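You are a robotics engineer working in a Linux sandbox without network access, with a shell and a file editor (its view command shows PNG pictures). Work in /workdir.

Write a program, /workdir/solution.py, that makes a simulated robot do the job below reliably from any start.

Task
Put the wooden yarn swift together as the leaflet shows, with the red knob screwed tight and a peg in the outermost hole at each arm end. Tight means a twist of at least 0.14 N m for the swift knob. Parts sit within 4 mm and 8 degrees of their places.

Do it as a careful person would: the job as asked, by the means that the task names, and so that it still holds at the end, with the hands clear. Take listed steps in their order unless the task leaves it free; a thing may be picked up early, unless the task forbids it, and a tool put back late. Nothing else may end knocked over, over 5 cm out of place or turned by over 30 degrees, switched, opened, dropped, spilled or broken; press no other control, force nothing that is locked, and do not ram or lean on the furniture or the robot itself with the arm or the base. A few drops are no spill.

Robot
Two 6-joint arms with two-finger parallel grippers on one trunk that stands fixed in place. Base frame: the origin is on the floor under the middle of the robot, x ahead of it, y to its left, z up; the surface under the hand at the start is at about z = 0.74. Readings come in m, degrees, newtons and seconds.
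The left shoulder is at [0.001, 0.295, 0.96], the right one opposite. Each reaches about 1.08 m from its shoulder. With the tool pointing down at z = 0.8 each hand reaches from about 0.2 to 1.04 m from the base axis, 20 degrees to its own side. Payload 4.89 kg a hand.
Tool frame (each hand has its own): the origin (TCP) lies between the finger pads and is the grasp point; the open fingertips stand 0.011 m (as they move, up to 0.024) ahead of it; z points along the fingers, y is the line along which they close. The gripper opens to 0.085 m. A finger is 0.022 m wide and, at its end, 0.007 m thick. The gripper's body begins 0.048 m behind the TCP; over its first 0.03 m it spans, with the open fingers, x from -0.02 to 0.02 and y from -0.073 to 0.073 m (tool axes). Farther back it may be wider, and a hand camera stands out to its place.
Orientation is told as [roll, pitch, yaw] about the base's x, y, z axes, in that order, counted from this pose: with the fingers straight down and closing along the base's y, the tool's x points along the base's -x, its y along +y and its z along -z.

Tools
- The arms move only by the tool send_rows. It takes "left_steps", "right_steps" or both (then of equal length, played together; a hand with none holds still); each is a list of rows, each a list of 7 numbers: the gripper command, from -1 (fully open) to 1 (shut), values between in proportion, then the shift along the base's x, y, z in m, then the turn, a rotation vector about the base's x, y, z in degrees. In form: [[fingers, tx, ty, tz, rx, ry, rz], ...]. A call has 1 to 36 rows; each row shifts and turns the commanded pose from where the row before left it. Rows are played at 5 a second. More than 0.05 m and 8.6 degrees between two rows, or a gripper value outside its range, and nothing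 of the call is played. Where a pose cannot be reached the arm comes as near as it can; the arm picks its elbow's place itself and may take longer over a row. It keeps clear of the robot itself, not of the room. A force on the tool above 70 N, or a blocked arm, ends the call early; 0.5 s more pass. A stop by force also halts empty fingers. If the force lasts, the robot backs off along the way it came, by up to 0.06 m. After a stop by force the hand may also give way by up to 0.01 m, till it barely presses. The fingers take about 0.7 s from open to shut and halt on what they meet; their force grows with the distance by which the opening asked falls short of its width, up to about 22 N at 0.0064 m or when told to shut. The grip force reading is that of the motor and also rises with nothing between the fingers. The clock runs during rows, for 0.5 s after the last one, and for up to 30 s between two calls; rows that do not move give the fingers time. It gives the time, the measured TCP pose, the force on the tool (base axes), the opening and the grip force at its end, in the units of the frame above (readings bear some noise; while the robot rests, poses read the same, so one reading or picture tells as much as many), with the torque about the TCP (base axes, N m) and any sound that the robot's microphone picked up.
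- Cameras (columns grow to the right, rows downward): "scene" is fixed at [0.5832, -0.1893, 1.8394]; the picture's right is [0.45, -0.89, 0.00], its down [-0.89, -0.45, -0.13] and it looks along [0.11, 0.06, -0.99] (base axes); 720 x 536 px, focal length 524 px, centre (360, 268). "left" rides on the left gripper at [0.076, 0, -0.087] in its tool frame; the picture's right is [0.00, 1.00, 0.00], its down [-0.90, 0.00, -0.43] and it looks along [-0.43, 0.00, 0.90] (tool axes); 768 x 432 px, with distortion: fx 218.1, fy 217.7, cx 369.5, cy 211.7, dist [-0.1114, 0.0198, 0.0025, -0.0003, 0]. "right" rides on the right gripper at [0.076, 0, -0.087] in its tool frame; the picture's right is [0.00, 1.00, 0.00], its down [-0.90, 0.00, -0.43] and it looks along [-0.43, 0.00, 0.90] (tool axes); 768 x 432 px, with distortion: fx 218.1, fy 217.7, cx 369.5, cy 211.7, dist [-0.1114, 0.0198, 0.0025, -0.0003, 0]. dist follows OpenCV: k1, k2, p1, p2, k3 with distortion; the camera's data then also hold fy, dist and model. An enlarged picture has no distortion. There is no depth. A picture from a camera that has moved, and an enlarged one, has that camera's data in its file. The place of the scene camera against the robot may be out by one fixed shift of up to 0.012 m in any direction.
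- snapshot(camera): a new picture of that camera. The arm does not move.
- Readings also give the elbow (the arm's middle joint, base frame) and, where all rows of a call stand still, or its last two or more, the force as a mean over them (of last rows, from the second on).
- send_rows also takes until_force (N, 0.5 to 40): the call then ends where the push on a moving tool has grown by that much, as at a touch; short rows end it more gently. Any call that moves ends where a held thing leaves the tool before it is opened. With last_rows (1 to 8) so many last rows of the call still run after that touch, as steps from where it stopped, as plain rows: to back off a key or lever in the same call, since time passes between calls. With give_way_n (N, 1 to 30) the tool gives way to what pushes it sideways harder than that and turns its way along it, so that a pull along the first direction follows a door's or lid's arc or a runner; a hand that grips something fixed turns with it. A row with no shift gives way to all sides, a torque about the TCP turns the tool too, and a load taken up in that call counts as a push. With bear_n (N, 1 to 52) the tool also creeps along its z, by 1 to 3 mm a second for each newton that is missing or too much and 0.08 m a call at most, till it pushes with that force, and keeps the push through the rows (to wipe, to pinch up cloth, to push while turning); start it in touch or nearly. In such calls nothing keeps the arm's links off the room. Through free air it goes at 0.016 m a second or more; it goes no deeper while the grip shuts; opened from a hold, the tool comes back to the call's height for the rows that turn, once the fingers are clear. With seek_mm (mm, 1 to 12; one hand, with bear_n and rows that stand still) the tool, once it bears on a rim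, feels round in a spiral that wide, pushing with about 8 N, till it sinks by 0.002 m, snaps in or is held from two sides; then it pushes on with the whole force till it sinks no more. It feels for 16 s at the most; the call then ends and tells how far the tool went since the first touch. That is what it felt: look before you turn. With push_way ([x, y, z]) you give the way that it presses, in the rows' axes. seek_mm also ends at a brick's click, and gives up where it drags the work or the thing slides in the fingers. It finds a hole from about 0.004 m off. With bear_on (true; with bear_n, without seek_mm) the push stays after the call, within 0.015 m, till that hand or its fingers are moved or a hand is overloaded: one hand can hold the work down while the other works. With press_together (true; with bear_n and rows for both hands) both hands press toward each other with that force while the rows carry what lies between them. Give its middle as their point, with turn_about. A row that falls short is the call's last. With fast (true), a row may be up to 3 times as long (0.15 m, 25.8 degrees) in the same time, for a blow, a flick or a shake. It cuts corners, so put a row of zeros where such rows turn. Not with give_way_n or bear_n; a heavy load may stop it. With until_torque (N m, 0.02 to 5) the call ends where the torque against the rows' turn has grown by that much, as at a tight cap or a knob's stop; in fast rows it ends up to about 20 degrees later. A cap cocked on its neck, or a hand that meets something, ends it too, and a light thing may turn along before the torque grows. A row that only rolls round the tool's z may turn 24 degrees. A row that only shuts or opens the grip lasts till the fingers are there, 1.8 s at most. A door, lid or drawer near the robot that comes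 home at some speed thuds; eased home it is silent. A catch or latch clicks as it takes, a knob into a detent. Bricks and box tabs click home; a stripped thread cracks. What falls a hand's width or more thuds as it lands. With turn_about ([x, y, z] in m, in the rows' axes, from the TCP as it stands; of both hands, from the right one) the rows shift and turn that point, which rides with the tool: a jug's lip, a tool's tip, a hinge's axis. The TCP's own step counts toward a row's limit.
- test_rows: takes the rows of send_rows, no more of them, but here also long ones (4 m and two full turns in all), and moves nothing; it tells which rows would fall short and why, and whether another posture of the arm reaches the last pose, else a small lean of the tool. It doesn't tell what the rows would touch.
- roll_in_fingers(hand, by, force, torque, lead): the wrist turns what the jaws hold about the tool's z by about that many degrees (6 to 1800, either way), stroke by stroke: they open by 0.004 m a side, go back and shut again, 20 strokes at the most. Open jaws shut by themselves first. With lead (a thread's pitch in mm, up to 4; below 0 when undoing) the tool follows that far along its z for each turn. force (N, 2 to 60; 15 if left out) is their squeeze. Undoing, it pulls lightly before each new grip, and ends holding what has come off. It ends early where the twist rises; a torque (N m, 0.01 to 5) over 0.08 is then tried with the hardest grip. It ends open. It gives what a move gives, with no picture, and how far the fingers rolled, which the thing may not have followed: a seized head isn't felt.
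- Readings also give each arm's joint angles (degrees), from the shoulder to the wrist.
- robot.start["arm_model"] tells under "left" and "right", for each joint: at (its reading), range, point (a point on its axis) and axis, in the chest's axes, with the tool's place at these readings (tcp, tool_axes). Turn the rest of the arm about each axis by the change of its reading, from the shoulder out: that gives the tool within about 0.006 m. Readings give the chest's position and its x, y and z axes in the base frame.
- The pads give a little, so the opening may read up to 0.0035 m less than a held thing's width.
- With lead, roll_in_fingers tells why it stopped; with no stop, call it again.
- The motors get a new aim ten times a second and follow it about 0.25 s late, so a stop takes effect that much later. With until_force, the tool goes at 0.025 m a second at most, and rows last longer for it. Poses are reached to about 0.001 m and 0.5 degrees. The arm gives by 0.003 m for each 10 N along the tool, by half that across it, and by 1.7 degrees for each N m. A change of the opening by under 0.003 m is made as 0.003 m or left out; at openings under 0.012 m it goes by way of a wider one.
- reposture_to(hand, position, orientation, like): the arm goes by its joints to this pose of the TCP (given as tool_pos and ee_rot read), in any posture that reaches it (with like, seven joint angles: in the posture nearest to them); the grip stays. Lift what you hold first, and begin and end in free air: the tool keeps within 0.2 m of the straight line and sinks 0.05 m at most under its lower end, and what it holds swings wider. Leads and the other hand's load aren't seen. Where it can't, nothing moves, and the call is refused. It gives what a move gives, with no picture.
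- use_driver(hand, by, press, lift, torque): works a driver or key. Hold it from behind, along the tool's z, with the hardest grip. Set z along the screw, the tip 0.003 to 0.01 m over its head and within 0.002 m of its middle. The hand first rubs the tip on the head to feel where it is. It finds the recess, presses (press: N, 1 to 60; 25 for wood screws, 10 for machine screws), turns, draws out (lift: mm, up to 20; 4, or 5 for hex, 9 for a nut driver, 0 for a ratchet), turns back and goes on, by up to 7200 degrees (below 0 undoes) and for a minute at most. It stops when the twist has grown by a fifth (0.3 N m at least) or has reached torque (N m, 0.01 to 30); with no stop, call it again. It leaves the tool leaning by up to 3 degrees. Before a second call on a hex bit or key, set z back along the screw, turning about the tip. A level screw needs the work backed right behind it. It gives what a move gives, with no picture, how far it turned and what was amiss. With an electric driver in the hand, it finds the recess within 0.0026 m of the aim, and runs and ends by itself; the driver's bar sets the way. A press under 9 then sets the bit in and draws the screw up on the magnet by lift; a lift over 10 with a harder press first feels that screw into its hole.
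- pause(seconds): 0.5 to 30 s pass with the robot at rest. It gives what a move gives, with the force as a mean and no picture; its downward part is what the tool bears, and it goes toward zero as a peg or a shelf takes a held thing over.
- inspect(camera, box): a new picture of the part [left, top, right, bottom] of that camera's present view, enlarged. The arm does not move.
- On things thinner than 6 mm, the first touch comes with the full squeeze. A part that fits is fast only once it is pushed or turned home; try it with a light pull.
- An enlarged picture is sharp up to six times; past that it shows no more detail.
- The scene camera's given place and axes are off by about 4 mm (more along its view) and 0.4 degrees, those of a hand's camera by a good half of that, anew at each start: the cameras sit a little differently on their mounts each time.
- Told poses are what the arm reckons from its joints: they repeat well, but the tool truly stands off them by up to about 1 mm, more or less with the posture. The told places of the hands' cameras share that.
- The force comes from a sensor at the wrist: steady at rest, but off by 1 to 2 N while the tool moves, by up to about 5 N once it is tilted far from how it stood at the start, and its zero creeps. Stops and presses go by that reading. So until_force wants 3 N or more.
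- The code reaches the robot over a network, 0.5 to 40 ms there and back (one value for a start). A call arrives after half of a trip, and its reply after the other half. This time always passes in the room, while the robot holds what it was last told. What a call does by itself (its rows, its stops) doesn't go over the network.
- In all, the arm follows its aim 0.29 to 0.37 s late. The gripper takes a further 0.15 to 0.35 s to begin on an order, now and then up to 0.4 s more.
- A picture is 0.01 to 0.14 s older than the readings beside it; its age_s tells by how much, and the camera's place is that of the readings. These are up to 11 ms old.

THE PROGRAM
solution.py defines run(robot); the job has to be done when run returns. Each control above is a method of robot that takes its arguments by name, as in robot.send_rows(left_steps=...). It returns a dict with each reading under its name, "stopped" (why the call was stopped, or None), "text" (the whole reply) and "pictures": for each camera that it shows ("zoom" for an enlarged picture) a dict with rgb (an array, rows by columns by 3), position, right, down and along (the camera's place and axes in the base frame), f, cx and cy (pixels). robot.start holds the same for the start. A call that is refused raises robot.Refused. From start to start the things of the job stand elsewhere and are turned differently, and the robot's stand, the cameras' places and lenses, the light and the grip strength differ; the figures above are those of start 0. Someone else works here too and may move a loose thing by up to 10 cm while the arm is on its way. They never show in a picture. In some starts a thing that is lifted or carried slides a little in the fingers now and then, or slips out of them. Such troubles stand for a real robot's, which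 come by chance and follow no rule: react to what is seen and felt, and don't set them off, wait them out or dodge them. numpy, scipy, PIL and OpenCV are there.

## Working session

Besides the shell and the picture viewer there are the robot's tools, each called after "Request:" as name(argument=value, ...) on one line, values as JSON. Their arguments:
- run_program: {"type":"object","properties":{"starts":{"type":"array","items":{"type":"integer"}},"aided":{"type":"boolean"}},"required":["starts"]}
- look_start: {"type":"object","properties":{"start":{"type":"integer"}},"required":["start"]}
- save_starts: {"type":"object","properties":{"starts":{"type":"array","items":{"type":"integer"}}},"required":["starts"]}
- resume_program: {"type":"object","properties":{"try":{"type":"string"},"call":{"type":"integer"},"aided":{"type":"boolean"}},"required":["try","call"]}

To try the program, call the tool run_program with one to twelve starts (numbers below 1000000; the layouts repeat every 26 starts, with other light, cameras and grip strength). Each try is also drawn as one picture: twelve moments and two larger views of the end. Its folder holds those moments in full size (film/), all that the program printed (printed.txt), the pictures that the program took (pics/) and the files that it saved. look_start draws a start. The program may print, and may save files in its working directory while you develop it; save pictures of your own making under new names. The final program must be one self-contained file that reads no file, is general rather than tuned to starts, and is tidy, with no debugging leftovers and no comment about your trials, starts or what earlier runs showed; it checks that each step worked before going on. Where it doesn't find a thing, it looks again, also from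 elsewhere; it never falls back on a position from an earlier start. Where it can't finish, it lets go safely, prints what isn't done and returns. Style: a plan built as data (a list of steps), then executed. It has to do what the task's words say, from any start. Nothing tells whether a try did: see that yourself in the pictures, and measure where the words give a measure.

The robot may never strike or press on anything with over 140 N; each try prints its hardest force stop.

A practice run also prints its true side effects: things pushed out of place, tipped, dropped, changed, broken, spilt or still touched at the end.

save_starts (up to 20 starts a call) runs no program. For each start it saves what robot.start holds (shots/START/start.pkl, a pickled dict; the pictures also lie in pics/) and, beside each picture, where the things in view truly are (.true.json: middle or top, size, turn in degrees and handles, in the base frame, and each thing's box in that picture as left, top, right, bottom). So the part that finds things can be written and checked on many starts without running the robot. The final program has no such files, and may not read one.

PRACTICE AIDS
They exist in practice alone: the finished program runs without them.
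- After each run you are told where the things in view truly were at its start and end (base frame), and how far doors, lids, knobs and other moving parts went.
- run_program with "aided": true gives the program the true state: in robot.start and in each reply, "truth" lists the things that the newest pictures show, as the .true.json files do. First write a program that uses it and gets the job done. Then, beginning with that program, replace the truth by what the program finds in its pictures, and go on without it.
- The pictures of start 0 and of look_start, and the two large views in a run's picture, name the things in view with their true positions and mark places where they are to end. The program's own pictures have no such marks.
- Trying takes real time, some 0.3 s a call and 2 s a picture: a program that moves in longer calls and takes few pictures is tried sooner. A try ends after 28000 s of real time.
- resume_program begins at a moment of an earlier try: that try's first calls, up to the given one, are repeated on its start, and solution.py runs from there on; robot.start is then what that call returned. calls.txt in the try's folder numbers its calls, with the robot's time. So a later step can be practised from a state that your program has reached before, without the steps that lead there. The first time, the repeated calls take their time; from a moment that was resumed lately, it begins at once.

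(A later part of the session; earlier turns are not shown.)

```bash
cd /workdir && cat src/g_looking.py src/h_steps.py src/i_plan.py
```

```text
# ---------------------------------------------------------------- moving about and looking

# The bar of the same size that has its notch on top.
NOTCHED = {LOWER_ARM: LOWER_ARM, UPPER_ARM: LOWER_ARM, PIN_FOOT: PIN_FOOT, CROSS_FOOT: PIN_FOOT}

# Where the hand cameras look the table over from: x, y for the left, y for the right, z, yaw for the left.
LOOKOUTS = [(0.63, 0.14, -0.40, 1.17, 0), (0.70, 0.24, -0.50, 1.13, -25), (0.66, 0.05, -0.31, 1.10, 20)]
PARKED = {"left": (0.50, 0.52, 1.05), "right": (0.50, -0.68, 1.05)}


class Looker:
    """Moves the hands about over the bench and finds out where things are."""

    def __init__(self, robot):
        self.robot, self.bench = robot, Bench()
        self.hands = [Hand(robot, name) for name in ("left", "right")]

    def room_on_way(self, hand, path):
        """How near the gripper and its load come to anything along a path."""
        rooms = [self.bench.room(pose, max(hand.opening, hand.width), hand.held) for pose in path]
        if hand.held:
            rooms += [self.bench.room_for(hand.held, pose @ hand.hold) for pose in path]
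        return min(rooms)

    def travel(self, hand, target):
        """Rise no higher than is needed to pass over things, cross, and come down to the target."""
        for other in self.hands:
            if other is not hand and apart(target, pose_of(PARKED[hand.name])) > 0:
                self.park(other)
        self.cross(hand, target)

    def cross(self, hand, target):
        for floor in min(hand.aim[2, 3], target[2, 3]) + np.arange(0, 0.25, 0.012):
            start, end = (raised(pose, max(0.0, floor - pose[2, 3])) for pose in (hand.aim, target))
            start, end = (hand.drawn_in(pose) for pose in (start, end))
            if self.room_on_way(hand, [start, *hand.between(start, end, 12 * MM, 3)]) > 14 * MM:
                break
        hand.move(start, end, target, pace=(25 if hand.held else 45) * MM)

    def park(self, hand):
        place = tool_pose(PARKED[hand.name])
        if apart(hand.aim, place) > 0.02:
            self.cross(hand, place)

    def look_over(self, lookout):
        """Map the table from a pair of wide pictures."""
        x, *ys, z, yaw = lookout
        for hand, y, side in zip(self.hands, ys, (1, -1)):
            if (hand.aim[1, 3] - y) * side < -0.05:
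                self.park(hand)
        for hand, y, side in zip(self.hands, ys, (1, -1)):
            tool = tool_pose((0, 0, 0), side * yaw, 10)
            hand.opening = WIDEST
            self.cross(hand, shifted(tool, np.array((x, y, z)) - (tool @ hand.camera)[:3, 3]))
        table = TableMap([hand.overview() for hand in self.hands], self.bench.height)
        if self.bench.map:
            table.top = self.bench.map.top
        self.bench.map = table

    def verify(self, thing, guess):
        """Fit a thing to the wide pictures near a guess, and judge that by a close-up."""
        shape, others = thing.shape, self.bench.near(guess, thing)
        wide = self.bench.map.views_of(guess)
        rough = locate(wide, shape, guess, 14 * MM, 0 if shape.round else 4, 3, others)
        if rough.score < 0.2:
            return rough
        hand = min(self.hands, key=lambda hand: apart(hand.pose, guess))
        view = hand.close_up(middle_of(shape, rough.pose, 15 * MM))
        fit = locate([view], shape, rough.pose, 4 * MM, 0 if shape.round else 1, 3, others)
        score = (rough.score + 2 * fit.score) / 3
        if shape in NOTCHED:
            lips = marks_of([view], NOTCHED[shape], fit.pose, others).marks.get("lip", 0.0)
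            score *= 1 - 0.5 * (ramp(lips, 0.5, 0.2) if shape is NOTCHED[shape] else ramp(lips, 0.2, 0.5))
        return Fit(level(*fit.pose[:2, 3], self.bench.height, yaw_of(fit.pose)), score, fit.marks)

    def find(self, thing):
        """Look for a loose thing where it last was and then wherever its colour shows."""
        guesses = [] if thing.pose is None else [level(*thing.pose[:2, 3], self.bench.height, yaw_of(thing.pose))]
        thing.pose = None
        guesses += self.bench.map.patches(thing.shape, 3, taken=self.bench.besides())
        best = Fit(None, 0.0, {})
        for guess in guesses:
            if thing.shape is RACK and guess[0, 0] < 0:
                guess = guess @ level(0, 0, 0, 180)
            best = max(best, self.verify(thing, guess), key=lambda fit: fit.score)
            if best.score > 0.62:
                break
        thing.pose = best.pose if best.score > 0.45 else None

    def find_rack(self):
        """What stands in the rack goes along with it."""
        rack = self.bench.one(RACK)
        before = rack.pose
        self.find(rack)
        if rack.pose is None:
            rack.pose = before
        elif before is None:
            for shape, places in ((PEG, RACK_PEGS), (WASHER, RACK_WASHERS)):
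                for thing, place in zip((thing for thing in self.bench.things if thing.shape is shape), places):
                    thing.pose, thing.racked = rack.pose @ place, True
        else:
            self.bench.shift([thing for thing in self.bench.things if thing.racked], before, rack.pose)

    def fit_swift(self, views, reach, turn_reach, *left_out):
        """Fit what has been put together as one body."""
        swift, base = self.bench.swift(), self.bench.one(PIN_FOOT).pose
        body = group(base, [(thing.shape, thing.pose) for thing in swift])
        fit = locate(views, body, base, reach, turn_reach, 1.0, self.bench.near(base, *swift, *left_out))
        if fit.score > 0.35:
            self.bench.shift(swift, base, level(*fit.pose[:2, 3], self.bench.height, yaw_of(fit.pose)))
        return fit.score > 0.35

    def survey(self):
        """Find everything, from further lookouts if something does not show from the first."""
        bench = self.bench
        wanted = [thing for thing in bench.things if not thing.seated and thing.shape is not LEAFLET]
        for lookout in LOOKOUTS:
            self.look_over(lookout)
            if bench.one(LEAFLET).pose is None:
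                bench.one(LEAFLET).pose = bench.map.find_leaflet(View(self.robot.start["pictures"]["scene"])).pose
            if bench.swift():
                views = bench.map.views_of(bench.one(PIN_FOOT).pose)
                self.fit_swift(views, 12 * MM, 4) or self.fit_swift(views, 0.11, 30)
            for thing in wanted:
                if thing.shape is RACK:
                    self.find_rack()
                elif not thing.racked:
                    self.find(thing)
            wanted = [thing for thing in wanted if thing.pose is None]
            if not wanted:
                return
        raise Stuck(f"the {wanted[0].name} is nowhere to be seen")

    def check_cameras(self):
        """Work out how each camera sits on its mount, and the table's height, from all sides of a bar."""
        heights = []
        for hand in self.hands:
            bars = [thing for thing in self.bench.things if thing.shape in YAWS and thing.shape is not PIN_FOOT]
            thing = min(bars, key=lambda bar: abs(overreach(hand, bar.pose[:3, 3], 0.6)))
            middle = apply(thing.pose, UP * thing.shape.height)
            heading, views = hand.posture(tool_pose(middle))[1], []
            for spin, lean, back in ((0, 0, 0.15), (-110, -22, 0.07), (0, 22, 0.07), (110, -22, 0.07), (0, -30, 0.06)):
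                tool = nudge(tool_pose(middle, heading + spin, lean), (0, 0, -back, 0, 0, 0))
                while self.bench.room(tool, WIDEST) < 20 * MM:
                    tool = raised(tool, 15 * MM)
                if np.isfinite(hand.strain(tool)):
                    self.travel(hand, tool)
                    views.append(hand.close_up(middle_of(thing.shape, thing.pose, 5 * MM)))
            mount, fits = calibrate(views, thing.shape, thing.pose, self.bench.near(thing.pose, thing))
            if min(fit.score for fit in fits) < 0.4:
                raise Trouble(f"the {thing.name} did not show well enough to check the {hand.name} camera")
            hand.mount = mount
            heights.append(fits[0].pose[2, 3])
        self.bench.height = float(np.mean(heights))

    def look_at(self, hand, thing, reach=12 * MM):
        """Find a thing in a close-up near its last known place. Returns whether it is there."""
        shape, others = thing.shape, self.bench.near(thing.pose, thing)
        view = hand.close_up(middle_of(shape, thing.pose, reach))
        fit = locate([view], shape, thing.pose, reach, 0 if shape.round else 3, 1.0, others)
        if fit.score > 0.45:
            thing.pose = fit.pose
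        return fit.score > 0.45

    def measure_hold(self, hand):
        """See how the held thing sits between the pads: it can slide and tip there, but hardly twist."""
        thing = hand.held
        shape, guess = thing.shape, hand.pose @ hand.hold
        points = middle_of(shape, guess, 5 * MM) if shape is not PEG else apply(guess, PEG.hull()[:32] * (2, 2, 1))
        view = hand.close_up(points)
        guess, others = view.tool @ hand.hold, self.bench.near(guess, thing)
        spread = (5, 0.5, 2.5, 0.8, 5, 0 if shape.round else 0.8)
        fit = refine([view], shape, guess, spread, 2.5 * MM, others)
        if fit.score < 0.7:
            slid = search([view], shape, guess, (15 * MM, 1.5 * MM), 0, others)
            fit = max(fit, refine([view], shape, slid, spread, 3 * MM, others), key=lambda fit: fit.score)
        if fit.score > 0.4:
            hand.hold = inverse(view.tool) @ fit.pose
        return fit.score > 0.4


# ---------------------------------------------------------------- handling

HOVER = 45 * MM

# Small sideways offsets with which a hole is tried, one after the other.
TRIALS = np.array([(0, 0), (0, 0), (1.2, 0), (-1.2, 0), (0, 1.2), (0, -1.2), (1.6, 1.6), (-1.6, -1.6),
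                   (1.6, -1.6), (-1.6, 1.6)]) * MM


class Worker(Looker):
    """Picks things up and puts them down or on the swift."""

    def __init__(self, robot):
        super().__init__(robot)
        self.site = None

    def choose_grip(self, things, goal, loose):
        """The thing, hand and grip with which both picking up and putting at the goal go most easily."""
        best, shape = (np.inf,), things[0].shape
        lift = {PEG: 0.07}.get(shape, HOVER)
        for grip in sorted(grips_of(shape, loose), key=lambda grip: grip.cost):
            for hand, thing in itertools.product(self.hands, things):
                if grip.cost >= best[0]:
                    break
                start = best_stance(self.bench, hand, thing, twins(shape, thing.pose), grip.tool, grip.width, lift)
                if grip.cost + start.cost < best[0]:
                    cost = grip.cost + start.cost + self.stance_at(hand, thing, goal, grip.hold).cost
                    best = min(best, (cost, hand, thing, grip, start), key=lambda entry: entry[0])
        return best[1:]

    def stance_at(self, hand, thing, goal, hold):
        poses = twins(thing.shape, raised(goal, 5 * MM if thing.shape is WASHER else 0))
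        lift = max(HOVER, self.bench.height + PIN.height + 15 * MM - goal[2, 3])
        return best_stance(self.bench, hand, thing, poses, inverse(hold), thing.shape.size[1], lift)

    def take(self, hand, thing, grip, stance):
        """Look at a thing from above it, grip it and lift it clear."""
        twin = inverse(thing.pose) @ stance.pose
        hand.opening = stance.opening
        self.travel(hand, raised(stance.pose @ grip.tool, HOVER))
        if not self.look_at(hand, thing):
            thing.racked = False
            raise Trouble(f"the {thing.name} is not where it was")
        thing.pose = thing.pose @ twin
        tool = thing.pose @ grip.tool
        hand.move(raised(tool, HOVER - 10 * MM))
        if hand.feel(tool, 4 * MM, 5):
            raise Trouble(f"the fingers met something beside the {thing.name}")
        hand.settle(tool)
        hand.set_opening(0.0)
        if not thing.shape.size[1] - 4 * MM < hand.width < grip.width + 4 * MM:
            hand.set_opening(stance.opening)
            raise Trouble(f"the fingers did not close on the {thing.name} as they should")
        hand.held, hand.hold, thing.racked = thing, grip.hold, False
        hand.move(raised(hand.aim, 15 * MM + (16 * MM if thing.shape is PEG else 0)), pace=8 * MM)

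    def let_go(self, hand, opening):
        """Open the fingers and rise clear of what they held."""
        thing, hand.held = hand.held, None
        thing.pose = hand.pose @ hand.hold
        hand.set_opening(opening)
        hand.move(raised(hand.aim, HOVER), pace=10 * MM)

    def lay(self, thing, spots):
        """Move a thing to the first of some spots on the table that can be managed."""
        for spot in spots:
            way = self.choose_grip([thing], spot, loose=True)
            if way:
                self.take(*way)
                return self.put_down(way[0], spot)
        raise Stuck(f"there is no way to move the {thing.name}")

    def put_down(self, hand, spot):
        thing = hand.held
        stance = self.stance_at(hand, thing, spot, hand.hold)
        self.travel(hand, raised(stance.pose, 16 * MM) @ inverse(hand.hold))
        self.measure_hold(hand)
        tool = stance.pose @ inverse(hand.hold)
        hand.move(raised(tool, 16 * MM))
        hand.feel(raised(tool, -4 * MM), 1.5 * MM)
        if (hand.pose - tool)[2, 3] > 6 * MM:
            raise Trouble(f"something is in the way of the {thing.name}")
        self.let_go(hand, stance.opening)
        thing.pose = stance.pose
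        if not self.look_at(hand, thing):
            raise Trouble(f"the {thing.name} does not lie as it should")

    # ------------------------------------------------------------ putting parts on the swift

    def place_of(self, seat):
        """Where a part belongs, by what has been put together so far."""
        carrier = self.bench.one(seat.on).pose
        return level(*apply(carrier, (seat.out, 0, 0))[:2], self.bench.height + seat.height,
                     yaw_of(carrier) + seat.yaw)

    def take_for(self, seat):
        """Pick up a part for a seat. One that cannot be gripped suitably is first brought nearer."""
        things = [thing for thing in self.bench.things if thing.shape is seat.shape and not thing.seated]
        way = self.choose_grip(things, self.place_of(seat), loose=False)
        if not way:
            self.lay(things[0], free_spots(self.bench, self.hands, things[0], self.site))
            way = self.choose_grip(things, self.place_of(seat), loose=False)
        if not way:
            raise Trouble(f"the {things[0].name} cannot be gripped where it lies")
        self.take(*way)
        return way[0]

    def look_past_load(self, hand, tool, target):
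        """Go near a tool pose, to where the camera sees a target point past the held thing."""
        marks = target + np.vstack([ring(9 * MM)[0][::4] * 9 * MM, UP * -8 * MM])
        ahead = along(bearing(-tool[:3, 0]))
        for forward, sideways in ((0, 0), (45, 0), (0, 45), (0, -45), (45, 45), (45, -45), (25, 0), (-30, 55), (-30, -55)):
            pose = shifted(tool, (ahead * forward + np.cross(UP, ahead) * sideways) * MM)
            eye = (pose @ hand.camera)[:3, 3]
            hidden = gripper_shape(hand.width).hides(pose, marks, eye) | hand.held.shape.hides(pose @ hand.hold, marks, eye)
            if not hidden.any() and np.isfinite(hand.strain(pose)) and self.room_on_way(hand, [pose]) > 8 * MM:
                return self.travel(hand, pose)
        self.travel(hand, tool)

    def sight_pin(self, hand):
        """Fit the swift and then the tip of its pin to a close-up. Returns the pin's place."""
        foot = self.bench.one(PIN_FOOT)
        load = [(hand.held.shape, hand.pose @ hand.hold)]
        top = max(thing.pose[2, 3] + thing.shape.height for thing in self.bench.swift())
        view = hand.close_up(np.vstack([middle_of(SPACER, level(*foot.pose[:2, 3], top - SPACER.height), 20 * MM),
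                                        apply(foot.pose, PIN.hull()[-8:] * (4, 4, 1))]))
        view.blockers += load
        if not self.fit_swift([view], 6 * MM, 3, hand.held):
            raise Trouble("the swift is not where it was")
        others = [(thing.shape, thing.pose) for thing in self.bench.swift() if thing is not foot]
        fit = refine([view], PIN, foot.pose, (1, 1, 0.3, 0, 0, 0), 1.2 * MM, others)
        return view, (fit.pose if fit.score > 0.4 else foot.pose)[:2, 3]

    def sight_seat(self, hand, seat):
        """Where exactly the held part has to go, as the camera of its hand sees it."""
        carrier = self.bench.one(seat.on)
        if seat.shape is PEG:
            mouth = raised(self.place_of(seat), seat.entry)
            view = hand.close_up(middle_of(WASHER, mouth, 25 * MM))
            view.blockers.append((PEG, hand.pose @ hand.hold))
            end = pose_of((-seat.out, 0, 0))
            fit = locate([view], group(inverse(end), [(carrier.shape, np.eye(4))]), carrier.pose @ inverse(end),
                         8 * MM, 2, 1.0, self.bench.near(mouth, carrier, hand.held))
            if fit.score < 0.4:
                raise Trouble("the end of the arm is not where it was")
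            return level(*fit.pose[:2, 3], self.bench.height + seat.height)
        view, pin = self.sight_pin(hand)
        if seat.shape is UPPER_ARM:
            fit = locate([view], carrier.shape, carrier.pose, 2 * MM, 6, 0.5, self.bench.near(carrier.pose, carrier, hand.held))
            carrier.pose = fit.pose if fit.score > 0.35 else carrier.pose
        return level(*pin, self.bench.height + seat.height, yaw_of(self.place_of(seat)))

    def lower(self, hand, tool, seat):
        """Feel the held part down toward its seat. Returns how far above the seat it came to rest."""
        stages = [(seat.entry - 5 * MM, 1.2 * MM), (seat.notch + 4 * MM, 4 * MM), (-3 * MM, 1.2 * MM)]
        for height, pace in stages:
            if (hand.aim - tool)[2, 3] > height and hand.feel(raised(tool, height), pace):
                break
        return (hand.pose - tool)[2, 3]

    def fit_on(self, hand, seat, depth):
        """Bring the held part over its seat and lower it by at least the depth. Returns the opening to let go with."""
        thing = hand.held
        for trial in TRIALS:
            stance = self.stance_at(hand, thing, self.place_of(seat), hand.hold)
            if stance.pose is None:
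                raise Trouble(f"the {thing.name} sits badly in the fingers")
            yaw, clear = yaw_of(stance.pose), seat.entry + (22 if thing.shape is PEG else 14) * MM
            goal = self.place_of(seat)
            goal = level(*goal[:3, 3], yaw)
            mouth = goal[:3, 3] + UP * (seat.entry + seat.notch)
            self.look_past_load(hand, raised(goal, clear + seat.notch) @ inverse(hand.hold), mouth)
            self.measure_hold(hand)
            seen = self.sight_seat(hand, seat)
            yaw += 0 if thing.shape.round else wrap(yaw_of(seen) - yaw, 180)
            tool = shifted(level(*seen[:3, 3], yaw), (*trial, 0)) @ inverse(hand.hold)
            hand.move(raised(tool, clear + seat.notch), raised(tool, seat.entry + 7 * MM), pace=10 * MM)
            hand.settle(raised(tool, seat.entry + 4 * MM))
            if self.lower(hand, tool, seat) < seat.entry - depth:
                return stance.opening
            hand.move(raised(tool, clear + seat.notch), pace=6 * MM)
        raise Trouble(f"the {thing.name} does not go into its place")

    def confirm(self, hand, thing, seat):
        """Check with a close-up that a part sits in its seat."""
        place = self.place_of(seat)
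        thing.pose = level(*place[:3, 3], yaw_of(place) + wrap(yaw_of(thing.pose) - yaw_of(place), 180))
        if not self.look_at(hand, thing, 3 * MM) or np.linalg.norm((thing.pose - place)[:3, 3]) > 3 * MM:
            raise Trouble(f"the {thing.name} is not in its place")
        thing.pose, thing.seated = level(*thing.pose[:2, 3], place[2, 3], yaw_of(thing.pose)), True

    # ------------------------------------------------------------ the kinds of step

    def make_room(self):
        """Choose where to build and move aside what lies there."""
        for site, blockers in choose_site(self.bench, self.hands):
            if all(free_spots(self.bench, self.hands, thing, site) for thing in blockers):
                self.site = site
                for thing in sorted(blockers, key=lambda thing: thing.shape.round):
                    self.lay(thing, free_spots(self.bench, self.hands, thing, site))
                return
        raise Stuck("there is no room to build the swift")

    def set_foot(self):
        foot = self.bench.one(PIN_FOOT)
        if apart(foot.pose, self.site) > 5 * MM or abs(wrap(yaw_of(foot.pose) - yaw_of(self.site), 180)) > 3:
            self.lay(foot, [self.site])
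        foot.seated = True

    def put_on(self, seat):
        hand = self.take_for(seat)
        thing = hand.held
        self.let_go(hand, self.fit_on(hand, seat, seat.entry - 3 * MM))
        self.confirm(hand, thing, seat)


# ---------------------------------------------------------------- the plan

# A part's seat: the part that carries it, how far out on that, how it is turned against it, the height of its
# underside over the table, how far it travels from entering to sitting, and how deep its notch has to mesh.
Seat = namedtuple("Seat", "shape on out yaw height entry notch")


def on_pin(shape, height, on=PIN_FOOT, yaw=0, notch=0):
    return Seat(shape, on, 0.0, yaw, height * MM, PIN.height - (height + notch) * MM, notch * MM)


PLAN = [
    ("find the parts", Worker.survey),
    ("check the cameras", Worker.check_cameras),
    ("make room", Worker.make_room),
    ("set out the foot with the pin", Worker.set_foot),
    ("lay the cross foot over it", Worker.put_on, on_pin(CROSS_FOOT, 0, yaw=90, notch=12)),
    ("put on the spacer", Worker.put_on, on_pin(SPACER, 24)),
    ("put on the first washer", Worker.put_on, on_pin(WASHER, 46)),
    ("put on the lower arm", Worker.put_on, on_pin(LOWER_ARM, 49, yaw=45)),
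    ("lay the upper arm over it", Worker.put_on, on_pin(UPPER_ARM, 49, on=LOWER_ARM, yaw=90, notch=9)),
    ("put on the second washer", Worker.put_on, on_pin(WASHER, 67)),
]


def run(robot):
    worker = Worker(robot)
    for name, action, *details in PLAN:
        action(worker, *details)
```

```bash
cd /workdir && cat scratch/hook.py scratch/dev.py scratch/l.sh scratch/m.py; ls runs/015_start4 | head -30; cat runs/015_start4/printed.txt | head -50; cat runs/015_start4/calls.txt | tail -60
```

```text
# ======== DEV HOOK ========
import pickle, time, os, sys
np.set_printoptions(precision=1, suppress=True, linewidth=200)
_LOG = open('log.txt', 'w')
def log(*a, out=False):
    print(*a, file=_LOG, flush=True)
    if out: print(*a)
def _ps(p): return f"{p[:3,3]*1000} yaw {yaw_of(p):.1f} sl {min(slant(p),180-slant(p)):.1f}"
_NAMES = {v: k for k, v in list(globals().items()) if isinstance(v, Shape)}
class _Proxy:
    def __init__(s, r): s.r = r; s.n = 0; s.pics = 0; s.start = r.start; s.Refused = r.Refused; s.t = 0
    def __getattr__(s, name):
        f = getattr(s.r, name)
        def call(**k):
            s.n += 1; rep = f(**k); s.t = rep.get('t', s.t)
            for p in rep.get('pictures', {}).values(): p['no'] = s.n
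            h = k.get('hand') or k.get('camera') or ('left' if 'left_steps' in k else 'right')
            if name in ('inspect', 'snapshot'): log(f'#{s.n} {name} {h} {k.get("box","")}')
            elif h + '_tool_pos' in rep:
                rows = k.get(h + '_steps', []); o = {a: b for a, b in k.items() if not a.endswith('_steps')}
                log(f'#{s.n} t{s.t} {name[:4]} {h[0]} {len(rows)}r d{np.sum(rows,0)[1:4]*1000 if rows else ""} {o or ""} -> {np.array(rep[h+"_tool_pos"])*1000} {rep[h+"_ee_rot"]} w{rep[h+"_width"]*1000:.1f} F{rep[h+"_force"]} T{rep[h+"_torque"]} {rep["stopped"] or ""} {rep.get("sound","")}')
                if name != 'send_rows' or 'sound' in rep['text'].lower() or 'heard' in rep['text'].lower():
                    log('   TEXT', ' | '.join(l for l in rep['text'].split('\n') if not l.startswith(('left_', 'right_', 'chest', 't:'))))
            return rep
        return call
_vi = View.__init__
def _vinit(self, picture, *a, **k):
    _vi(self, picture, *a, **k); self.no = picture.get('no', 0)
    self.meta = {k: v for k, v in picture.items() if k != 'rgb'}; self.meta['sum'] = int(np.asarray(picture['rgb']).astype(np.int64).sum())
_gs = gripper_shape
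def gripper_shape(w):
    s = _gs(w); s.w = w; return s
def _enc(sh): return _NAMES.get(sh) or (('grip', sh.w) if hasattr(sh, 'w') else [(_enc(m.shape), m.pose) for m in sh.pieces])
_REC = open('fits.pkl', 'wb')
View.__init__ = _vinit
_count = [0]
def _draw(view, shape, pose, others, name):
    im = view.rgb.astype(np.uint8).copy()
    e, px, n = view.edges(shape, pose, others)
    for p, q, k in zip(px, n, e.kinds):
        cv2.line(im, tuple(((p + q * 1.5) * 16).astype(int)), tuple(((p + q * 5) * 16).astype(int)), [(255,255,0),(0,255,0),(0,255,255),(255,0,255),(0,128,255)][k], 1, cv2.LINE_AA, 4)
    cv2.imwrite(name, im[..., ::-1], [cv2.IMWRITE_JPEG_QUALITY, 85])
_refine = refine
def refine(views, shape, guess, spread, play=2 * MM, others=(), prior=None):
    fit = _refine(views, shape, guess, spread, play, others, prior)
    nm = _NAMES.get(shape, 'GROUP'); _count[0] += 1
    fr = sys._getframe(1); loc = fr.f_locals if fr.f_code.co_name == 'locate' else None
    pickle.dump(dict(n=_count[0], caller=(fr.f_back if loc else fr).f_code.co_name, views=[(v.meta, v.pose, [(_enc(a), b) for a, b in v.blockers]) for v in views], shape=_enc(shape), guess=guess, spread=spread, play=play,
        others=[(_enc(a), b) for a, b in others], prior=prior, fit=tuple(fit), locate={k: loc[k] for k in ('guess', 'reach', 'turn_reach', 'height')} if loc else None), _REC); _REC.flush()
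    log(f'   fit{_count[0]} {nm} #{views[0].no} {_ps(fit.pose)} d{(fit.pose-guess)[:3,3]*1000} score {fit.score:.2f} ' + ' '.join(f'{k}:{v:.2f}' for k, v in sorted(fit.marks.items())))
    if views[0].distortion is None and shape is not LEAFLET: _draw(views[0], shape, fit.pose, others, f'f{_count[0]:03d}_{nm}.jpg')
    return fit
_mo = marks_of
def marks_of(views, shape, pose, others=()):
    fit = _mo(views, shape, pose, others)
    if sys._getframe(1).f_code.co_name == 'verify': log('   LIPS', round(fit.marks.get('lip', -1), 2))
    return fit
_cal = calibrate
def calibrate(views, shape, guess, others):
    m, fits = _cal(views, shape, guess, others)
    log('   CALIB', m[:3,3]*1000, np.round(turn_between(np.eye(3), m[:3,:3]), 2).tolist(), 'bar', _ps(fits[0].pose), [round(f.score, 2) for f in fits], out=True)
    return m, fits
def _wrap(cls, name, show):
    f = getattr(cls, name)
    def g(self, *a, **k):
        t = time.time(); r = f(self, *a, **k); show(self, a, r, time.time() - t); return r
    setattr(cls, name, g)
_wrap(Worker, 'choose_grip', lambda s, a, r, t: log(f'   GRIP {t:.1f}s', (r[0].name, r[1].name, 'cost', round(r[2].cost, 1), round(r[3].cost, 1), 'open', round(r[3].opening*1000), _ps(r[3].pose @ r[2].tool)) if r else None))
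_wrap(Worker, 'lower', lambda s, a, r, t: log(f'   LOWER left {r*1000:.1f} of {a[2].entry*1000:.0f}', _NAMES[a[2].shape], out=True))
_wrap(Looker, 'measure_hold', lambda s, a, r, t: log('   HOLD', r, a[0].hold[:3,3]*1000, turn_between(DOWN, a[0].hold[:3,:3])))
def _save(w, name):
    r = w.robot; views = w.bench.map.views if w.bench.map else []
    st = dict(height=w.bench.height, top=w.bench.map.top if w.bench.map else None, site=w.site, call=r.n,
              things=[{k: v for k, v in t.__dict__.items() if k != 'shape'} for t in w.bench.things],
              hands=[dict(aim=h.aim, opening=h.opening, mount=h.mount, camera=h.camera, hold=h.hold, held=w.bench.things.index(h.held) if h.held else None) for h in w.hands])
    pickle.dump(st, open(name, 'wb'))
def _load(robot, run_dir, k):
    st = pickle.load(open(f'{run_dir}/state{k}.pkl', 'rb')); s0 = pickle.load(open(f'{run_dir}/start.pkl', 'rb'))
    now = robot.start; robot.start = s0; w = Worker(robot); robot.n = st['call']
    pickle.dump(s0, open('start.pkl', 'wb'))
    w.bench.height = st['height']; w.site = st['site']
    w.bench.map = TableMap.__new__(TableMap); w.bench.map.top = st['top']; w.bench.map.views = []
    for t, d in zip(w.bench.things, st['things']): t.__dict__.update(d)
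    for h, d in zip(w.hands, st['hands']):
        h.__dict__.update(d); h.held = None if d['held'] is None else w.bench.things[d['held']]; h.pose = h.aim; h.width = h.opening
        if h.name + '_tool_pos' in now: h.read(now)
    return w
RESUME = None
def run(robot):
    import traceback
    robot = _Proxy(robot); t0 = time.time()
    if RESUME: w = _load(robot, *RESUME)
    else:
        pickle.dump(dict(robot.start), open('start.pkl', 'wb')); w = Worker(robot)
    try:
        for k, (name, action, *details) in enumerate(PLAN):
            if RESUME and k < RESUME[1]: continue
            _save(w, f'state{k}.pkl'); log(f'== {k} {name} (call {robot.n}, t {robot.t}, real {time.time()-t0:.0f})', out=True)
            action(w, *details)
        _save(w, f'state{len(PLAN)}.pkl'); log(f'== end {len(PLAN)} (call {robot.n}, t {robot.t}, real {time.time()-t0:.0f})', out=True)
        if 'extra' in globals(): extra(w)
    except Exception:
        log(traceback.format_exc()[-900:], out=True)
import sys,glob,json,time,pickle
import numpy as np
from PIL import Image
for f in sorted(glob.glob('/workdir/src/*.py')): exec(compile(open(f).read(),f,'exec'))
np.set_printoptions(precision=2,suppress=True,linewidth=170)
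def pic(path):
    d=json.load(open(path.replace('.png','.json')))
    for k in ('position','right','down','along','dist'):
        if k in d: d[k]=np.array(d[k],float)
    d['rgb']=np.array(Image.open(path).convert('RGB')); return d
def draw(view,items,others=(),scale=1):
    im=cv2.resize(view.rgb.astype(np.uint8),None,fx=scale,fy=scale,interpolation=cv2.INTER_CUBIC)
    col=[(255,255,0),(0,255,0),(0,255,255),(255,0,255),(0,128,255)]
    for sh,pose in items:
        e,px,n=view.edges(sh,pose,others)
        for p,q,k in zip(px,n,e.kinds):
            p=(p+0.5)*scale-0.5
            cv2.line(im,tuple((p*16).astype(int)),tuple(((p+q*3)*16).astype(int)),col[k],1,cv2.LINE_AA,4)
    return im
def sheet(ims,cols,out):
    h=max(i.shape[0] for i in ims); w=max(i.shape[1] for i in ims)
    W=np.zeros((h*((len(ims)+cols-1)//cols),w*cols,3),np.uint8)
    for k,i in enumerate(ims): W[k//cols*h:k//cols*h+i.shape[0],k%cols*w:k%cols*w+i.shape[1]]=i
    Image.fromarray(W).save(out)
def show(f): return f"{f.pose[:3,3]*1000} yaw {yaw_of(f.pose):.2f} slant {slant(f.pose):.2f} score {f.score:.2f} "+' '.join(f'{k}:{v:.2f}' for k,v in sorted(f.marks.items()))
def dec(e):
    if isinstance(e,str): return globals()[e]
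    if isinstance(e,tuple): return gripper_shape(e[1])
    return group(np.eye(4),[(dec(a),b) for a,b in e])
_idx={}
def rgb_of(run,total):
    if run not in _idx:
        _idx[run]={int(np.array(Image.open(f).convert('RGB')).astype(np.int64).sum()):f for f in glob.glob(f'/workdir/runs/{run}/pics/*.png')}
    return np.array(Image.open(_idx[run][total]).convert('RGB'))
def records(run):
    f=open(f'/workdir/runs/{run}/fits.pkl','rb')
    while True:
        try: r=pickle.load(f)
        except EOFError: return
        r['run']=run; yield r
def load(r):
    vs=[]
    for meta,pose,bl in r['views']:
        v=View({**meta,'rgb':rgb_of(r['run'],meta['sum'])}); v.pose=pose; v.blockers=[(dec(a),b) for a,b in bl]; vs.append(v)
    return vs,dec(r['shape']),[(dec(a),b) for a,b in r['others']]
def replay(r):
    vs,sh,ot=load(r); L=r['locate']
    return (locate(vs,sh,L['guess'],L['reach'],L['turn_reach'],L['height'],ot) if L else refine(vs,sh,r['guess'],r['spread'],r['play'],ot,r['prior'])),vs,sh,ot
#!/bin/bash
# l.sh run from to : log lines between call numbers
awk -v a=$2 -v b=$3 '/^#/{n=substr($1,2)+0} n>=a&&n<=b' /workdir/runs/$1/log.txt | grep -v "^#.*inspect" | sed "s/stopped in row/STOP/; s/(\(left\|right\) hand): the force on the tool changed by as much as was asked.*//; s/{'until_force': \([0-9.]*\)}/uf\1/; s/np.float64//; s/  */ /g; s/ send / /; s/\[ /[/g" | cut -c1-${4:-190}
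import sys,glob,cv2,numpy as np
# m.py run cols size fitnumbers...
run,cols,size=sys.argv[1],int(sys.argv[2]),int(sys.argv[3]); ims=[]
for a in sys.argv[4:]:
    f=(glob.glob(f'/workdir/runs/{run}/f{int(a):03d}_*.jpg') if a.isdigit() else glob.glob(f'/workdir/runs/{run}/{a}'))[0]
    im=cv2.imread(f); k=size/max(im.shape[:2]); im=cv2.resize(im,None,fx=k,fy=k,interpolation=cv2.INTER_AREA)
    cv2.putText(im,f.split('/')[-1][:-4],(4,16),0,0.55,(255,255,0),1,cv2.LINE_AA); ims.append(im)
h=max(i.shape[0] for i in ims); w=max(i.shape[1] for i in ims)
W=np.zeros((h*((len(ims)+cols-1)//cols),w*cols,3),np.uint8)
for k,i in enumerate(ims): W[k//cols*h:k//cols*h+i.shape[0],k%cols*w:k%cols*w+i.shape[1]]=i
cv2.imwrite('/workdir/scratch/a.png',W)
calls.txt
f001_CROSS_FOOT.jpg
f002_CROSS_FOOT.jpg
f003_CROSS_FOOT.jpg
f004_CROSS_FOOT.jpg
f005_CROSS_FOOT.jpg
f006_GROUP.jpg
f007_PIN.jpg
f008_CROSS_FOOT.jpg
f009_GROUP.jpg
f010_PIN.jpg
f011_CROSS_FOOT.jpg
f012_GROUP.jpg
f013_PIN.jpg
f014_CROSS_FOOT.jpg
f015_GROUP.jpg
f016_PIN.jpg
f017_CROSS_FOOT.jpg
f018_GROUP.jpg
f019_PIN.jpg
f020_CROSS_FOOT.jpg
f021_GROUP.jpg
f022_PIN.jpg
f023_CROSS_FOOT.jpg
f024_GROUP.jpg
f025_PIN.jpg
f026_CROSS_FOOT.jpg
f027_GROUP.jpg
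f028_PIN.jpg
f029_CROSS_FOOT.jpg
== 4 lay the cross foot over it (call 50, t 0, real 0)
   LOWER left 74.9 of 71 CROSS_FOOT
   LOWER left 74.4 of 71 CROSS_FOOT
   LOWER left 74.6 of 71 CROSS_FOOT
   LOWER left 60.4 of 71 CROSS_FOOT
   LOWER left 74.3 of 71 CROSS_FOOT
   LOWER left 74.7 of 71 CROSS_FOOT
   LOWER left 74.5 of 71 CROSS_FOOT
   LOWER left 59.7 of 71 CROSS_FOOT
   LOWER left 74.4 of 71 CROSS_FOOT
   LOWER left 74.3 of 71 CROSS_FOOT
Traceback (most recent call last):
  File "solution.py", line 1630, in run
    action(w, *details)
    ~~~~~~^^^^^^^^^^^^^
  File "solution.py", line 1497, in put_on
    self.let_go(hand, self.fit_on(hand, seat, seat.entry - 3 * MM))
                      ~~~~~~~~~~~^^^^^^^^^^^^^^^^^^^^^^^^^^^^^^^^^
  File "solution.py", line 1466, in fit_on
    raise Trouble(f"the {thing.name} does not go into its place")
<run_path>.Trouble: the cross foot does not go into its place

103 176.2 s send_rows
104 178.0 s send_rows
105 178.1 s inspect
106 178.1 s inspect
107 180.9 s send_rows
108 182.2 s send_rows
109 183.2 s send_rows
110 184.3 s send_rows
111 186.5 s send_rows
112 187.8 s send_rows
113 190.2 s send_rows
114 192.1 s send_rows
115 192.2 s inspect
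116 192.2 s inspect
117 195.1 s send_rows
118 196.6 s send_rows
119 197.9 s send_rows
120 199.8 s send_rows
121 201.6 s send_rows
122 201.7 s inspect
123 201.7 s inspect
124 204.6 s send_rows
125 205.8 s send_rows
126 207.3 s send_rows
127 209.1 s send_rows
128 211.0 s send_rows
129 211.0 s inspect
130 211.1 s inspect
131 213.9 s send_rows
132 215.2 s send_rows
133 216.5 s send_rows
134 218.4 s send_rows
135 220.2 s send_rows
136 220.3 s inspect
137 220.4 s inspect
138 223.2 s send_rows
139 224.5 s send_rows
140 225.5 s send_rows
141 226.6 s send_rows
142 228.8 s send_rows
143 230.2 s send_rows
144 232.6 s send_rows
145 234.5 s send_rows
146 234.5 s inspect
147 234.6 s inspect
148 237.4 s send_rows
149 238.9 s send_rows
150 239.9 s send_rows
151 241.0 s send_rows
152 242.4 s send_rows
153 244.3 s send_rows
154 246.1 s send_rows
155 246.2 s inspect
156 246.2 s inspect
157 249.1 s send_rows
158 250.4 s send_rows
159 251.4 s send_rows
160 252.5 s send_rows
161 253.9 s send_rows
162 255.8 s send_rows
```

```bash
cd /workdir && scratch/l.sh 015_start4 50 100 230; python scratch/m.py 015_start4 2 768 4 5 6 7
```

```text
#51 t98.7 r 20r d[-300.2 -567.8 239.4] -> [498.9 -680.7 1050.8] [-0.3, 0.0, -0.6] w49.1 F[0.4, 0.3, -0.2] T[-0.04, 0.07, -0.01] 
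#52 t103.8 l 20r d[470.9 -443.8 -232. ] -> [969.5 76. 819.2] [-20.0, -0.1, 76.4] w55.3 F[0.1, -0.2, 0.0] T[0.01, 0.02, 0.0] 
 fit1 CROSS_FOOT #53 [970.4 38.7 740.3] yaw 75.4 sl 0.0 d[-0.1 0.6 0.3] score 0.58 hole:1.00 notch:0.38 side:0.35
#54 t105.2 l 3r d[1. -1.6 -9.7] -> [970.4 74.8 809.1] [-20.0, -0.1, 75.4] w55.3 F[0.2, 0.4, 0.2] T[-0.05, 0.02, -0.01] 
#55 t107.6 l 9r d[0. 0. -35.] uf5 -> [970.5 74.7 774.1] [-20.0, -0.1, 75.4] w55.3 F[0.1, -0.1, 0.5] T[0.0, 0.03, 0.01] 
#56 t108.7 l 2r d[0. 0. 0.] -> [970.5 74.7 774. ] [-20.0, -0.1, 75.4] w55.3 F[0.1, -0.3, 0.5] T[0.03, 0.03, 0.02] 
#57 t109.7 l 2r d[1.4 -0.2 -0.7] -> [971.3 74.1 773.9] [-20.0, -0.1, 75.4] w55.3 F[0.4, 0.0, 0.6] T[0.01, 0.06, 0.01] 
#58 t110.7 l 2r d[0.6 0.4 -0.6] -> [972.7 74.6 772.8] [-20.0, -0.1, 75.4] w55.3 F[0.3, -0.1, 0.8] T[0.0, 0.06, 0.01] 
#59 t112.6 l 1r d[0. 0. 0.] -> [972.5 74.4 776. ] [-20.0, -0.1, 75.5] w38.9 F[0.1, 0.5, 4.5] T[-0.02, 0.16, -0.04] 
#60 t114.0 l 4r d[0. 0. 15.] -> [972.1 74.5 787.6] [-19.9, -0.1, 75.5] w37.3 F[0.9, 0.0, -1.5] T[0.07, 0.1, -0.02] 
#61 t120.1 l 25r d[-52.6 175.5 -3.9] -> [919.9 249.8 783.5] [0.1, -0.1, -40.0] w37.3 F[-0.3, -0.3, -1.8] T[0.01, -0.09, 0.0] 
 fit2 CROSS_FOOT #62 [891.8 272.8 749.6] yaw -39.9 sl 0.4 d[-1.2 0.5 -6.3] score 0.74 hole:0.54 side:0.93
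 HOLD True [36.2 -0.3 34. ] [-0.3 -0.1 -0. ]
#63 t121.4 l 3r d[1.3 -0.4 6.2] -> [921. 248.8 789.7] [-0.5, 0.2, -40.0] w37.3 F[-0.5, -0.1, -1.7] T[-0.03, -0.12, -0.01] 
#64 t124.0 l 14r d[0. 0. -20.] uf4.0 -> [921. 249. 779.9] [-0.5, 0.3, -40.0] w37.3 F[0.0, -0.5, -0.1] T[0.01, -0.07, 0.0] STOP 10 
#65 t125.2 l 1r d[0. 0. 0.] -> [921. 248.9 779.9] [-0.5, 0.3, -40.0] w48.4 F[-0.4, -0.2, 0.1] T[0.02, -0.04, -0.01] 
#66 t127.3 l 7r d[0. 0. 45.] -> [921.2 250. 825.3] [-0.5, 0.3, -40.0] w48.4 F[-0.8, -0.2, -0.7] T[0.02, -0.11, -0.03] 
 fit3 CROSS_FOOT #67 [894.3 272.5 741.1] yaw -40.2 sl 0.0 d[-1. -0.2 0.3] score 0.60 hole:0.71 side:0.50
 GRIP 0.0s ('left', 'cross foot', 'cost', 0.0, (0.1), 'open', 49, '[921.1 249.9 767.2] yaw 139.8 sl 0.0')
#68 t129.1 l 5r d[0.1 0.9 -12.7] -> [921.2 249.8 812.2] [0.1, -0.1, -40.0] w48.4 F[-0.7, -0.2, 0.7] T[0.02, -0.1, -0.01] 
 fit4 CROSS_FOOT #69 [894. 272.9 743. ] yaw -40.3 sl 0.0 d[-0.4 0.4 1.9] score 0.75 hole:1.00 side:0.50
#70 t130.4 l 3r d[-0.4 0.3 -8.1] -> [920.5 250.3 804. ] [0.1, -0.1, -40.5] w48.4 F[-0.2, 0.3, 0.5] T[-0.07, -0.03, -0.02] 
#71 t132.9 l 9r d[0. 0. -35.] uf5 -> [921.1 250.6 769.3] [0.1, -0.1, -40.5] w48.4 F[-0.4, -0.2, 0.7] T[0.01, -0.06, 0.0] 
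#72 t133.9 l 2r d[0. 0. 0.] -> [921. 250.6 769.4] [0.1, -0.1, -40.5] w48.4 F[-0.1, -0.2, 0.5] T[0.01, -0.01, 0.0] 
#73 t134.9 l 2r d[-0.3 -0.3 -0.3] -> [921. 250.6 769.3] [0.1, -0.1, -40.5] w48.4 F[-0.4, -0.5, 0.6] T[0.05, -0.05, 0.0] 
#74 t136.0 l 2r d[-0.3 -0.3 -0.2] -> [920.4 249.7 768.1] [0.1, -0.1, -40.5] w48.4 F[-0.4, -0.3, 0.4] T[0.04, -0.08, 0.0] 
#75 t138.1 l 1r d[0. 0. 0.] -> [920.3 249.6 768.2] [0.1, -0.2, -40.4] w36.0 F[-0.1, 0.3, 0.1] T[-0.06, -0.14, 0.0] 
#76 t139.5 l 4r d[0. 0. 15.] -> [920.1 249.5 783.4] [0.1, -0.2, -40.5] w36.0 F[-0.2, -0.2, -2.0] T[-0.02, -0.07, -0.03] 
#77 t143.6 l 17r d[-131.3 -275.5 79.7] -> [788.3 -25.4 862.9] [-0.1, -0.1, 30.2] w36.0 F[-0.2, 0.3, -1.4] T[-0.01, -0.08, -0.02] 
 fit5 CROSS_FOOT #78 [757.4 -44. 839. ] yaw 30.2 sl 0.3 d[-1.2 -0.7 2.1] score 0.98 hole:1.00 side:0.96
 HOLD True [36.4 -0. 24.1] [0. 0.4 -0. ]
 fit6 GROUP #79 [784.8 -85. 740.4] yaw -60.4 sl 0.0 d[-0.2 0.2 0.2] score 0.73 lip:0.90 notch:0.66 pin:0.85 side:0.52
 fit7 PIN #79 [784.7 -84.9 740.7] yaw -60.4 sl 0.0 d[-0.1 0.1 0. ] score 0.87 pin:0.87
#80 t146.7 l 9r d[26.8 -41.8 -20.8] -> [816.4 -67.8 842.3] [0.1, -0.3, 29.7] w36.0 F[-0.6, 0.2, -0.8] T[-0.01, -0.13, 0.0] 
#81 t147.9 l 3r d[0. 0. -3.] -> [816.4 -67.7 839.6] [0.3, -0.7, 29.7] w36.0 F[-0.6, -0.3, 0.0] T[-0.01, -0.04, 0.0] 
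#82 t149.0 l 2r d[-0.2 0.7 0.4] -> [815.5 -67.3 839.2] [0.4, -0.7, 29.7] w36.0 F[-0.9, -0.5, -1.3] T[0.07, -0.09, -0.02] 
#83 t150.0 l 2r d[0.7 0.3 0.8] -> [816. -66.5 840.6] [0.4, -0.8, 29.7] w36.0 F[-0.7, -0.3, -1.4] T[0.06, -0.15, -0.02] 
#84 t151.4 l 8r d[0. 0. -9.] uf4.0 -> [816.1 -66.7 839.9] [0.3, -0.6, 29.7] w36.0 F[-0.7, -0.3, 0.7] T[0.03, -0.08, -0.01] STOP 4 
 LOWER left 74.9 of 71 CROSS_FOOT
#85 t153.3 l 6r d[0.1 -0.3 22.1] -> [816.6 -66.8 861.8] [0.1, -0.4, 29.7] w36.0 F[-0.4, 0.1, -1.6] T[-0.01, -0.1, -0.03] 
#86 t155.1 l 6r d[-22.1 39.1 0. ] -> [794.5 -28.1 861.4] [0.1, -0.4, 29.7] w36.0 F[0.1, 0.1, -1.7] T[0.0, -0.03, -0.02] 
 fit8 CROSS_FOOT #87 [763.5 -46.2 836.9] yaw 29.7 sl 0.1 d[-0. -0. 0.1] score 0.99 hole:1.00 side:0.97
 HOLD True [36.4 -0. 23.9] [0.1 0.5 -0. ]
 fit9 GROUP #88 [784.6 -84.7 740.9] yaw -60.2 sl 0.0 d[-0.1 0.3 0.2] score 0.78 lip:1.00 notch:0.70 pin:0.84 side:0.56
 fit10 PIN #88 [784.8 -84.7 740.7] yaw -60.2 sl 0.0 d[0.2 -0. 0. ] score 0.81 pin:0.81
#89 t158.1 l 9r d[22.2 -38.8 -19.1] -> [816.1 -66.9 842.3] [0.1, -0.4, 29.7] w36.0 F[-0.5, 0.0, -1.3] T[0.03, -0.11, -0.02] 
#90 t159.6 l 4r d[0. 0. -3.] -> [816.6 -66.7 839.5] [0.1, -0.4, 29.7] w36.0 F[-0.2, 0.2, -1.4] T[-0.03, -0.08, -0.01] 
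#91 t160.6 l 2r d[-0.4 -0.1 0.5] -> [816. -67.5 840.1] [0.1, -0.4, 29.7] w36.0 F[-0.4, 0.3, -1.3] T[-0.03, -0.1, -0.02] 
#92 t161.6 l 2r d[0.2 0.7 -0.1] -> [815.8 -66.4 839.8] [0.1, -0.4, 29.7] w36.0 F[-0.3, -0.1, -1.5] T[0.03, -0.09, 0.0] 
#93 t163.0 l 8r d[0. 0. -9.] uf4.0 -> [815.7 -66.5 839.4] [0.1, -0.3, 29.7] w36.0 F[-0.1, 0.0, 0.2] T[-0.05, -0.03, 0.0] STOP 4 
 LOWER left 74.4 of 71 CROSS_FOOT
#94 t164.9 l 6r d[0.5 -0.3 22.6] -> [816.7 -67. 861.7] [0.0, -0.7, 29.7] w36.0 F[-0.5, -0.1, -1.6] T[0.03, -0.13, -0.01] 
#95 t166.7 l 6r d[-22.5 39.1 0. ] -> [794.3 -27.6 862. ] [0.0, -0.7, 29.7] w36.0 F[-0.1, -0.1, -1.6] T[0.04, -0.06, -0.02] 
 fit11 CROSS_FOOT #96 [763.3 -45.6 837.4] yaw 29.7 sl 0.1 d[0. -0. -0.] score 0.99 hole:1.00 side:0.97
 HOLD True [36.4 -0. 24. ] [0.1 0.6 -0. ]
 fit12 GROUP #97 [784.7 -84.7 740.9] yaw -60.3 sl 0.0 d[0.1 0. 0.2] score 0.75 lip:0.90 notch:0.74 pin:0.83 side:0.54
 fit13 PIN #97 [784.8 -84.7 740.7] yaw -60.3 sl 0.0 d[0. 0. 0.] score 0.86 pin:0.86
#98 t169.7 l 9r d[23.6 -39. -18.9] -> [818. -66.4 842.3] [0.0, -0.7, 29.7] w36.0 F[-0.4, 0.1, -1.2] T[-0.01, -0.1, -0.01] 
#99 t170.9 l 3r d[0. 0. -3.] -> [818.1 -66.6 840.4] [0.0, -0.7, 29.7] w36.0 F[-0.5, -0.4, -1.5] T[0.07, -0.12, -0.01] 
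#100 t172.0 l 2r d[-0.7 -0.1 -0.4] -> [817.1 -66.4 839.7] [0.0, -0.7, 29.7] w36.0 F[-0.1, -0.3, -1.7] T[0.05, -0.07, -0.01] 
```

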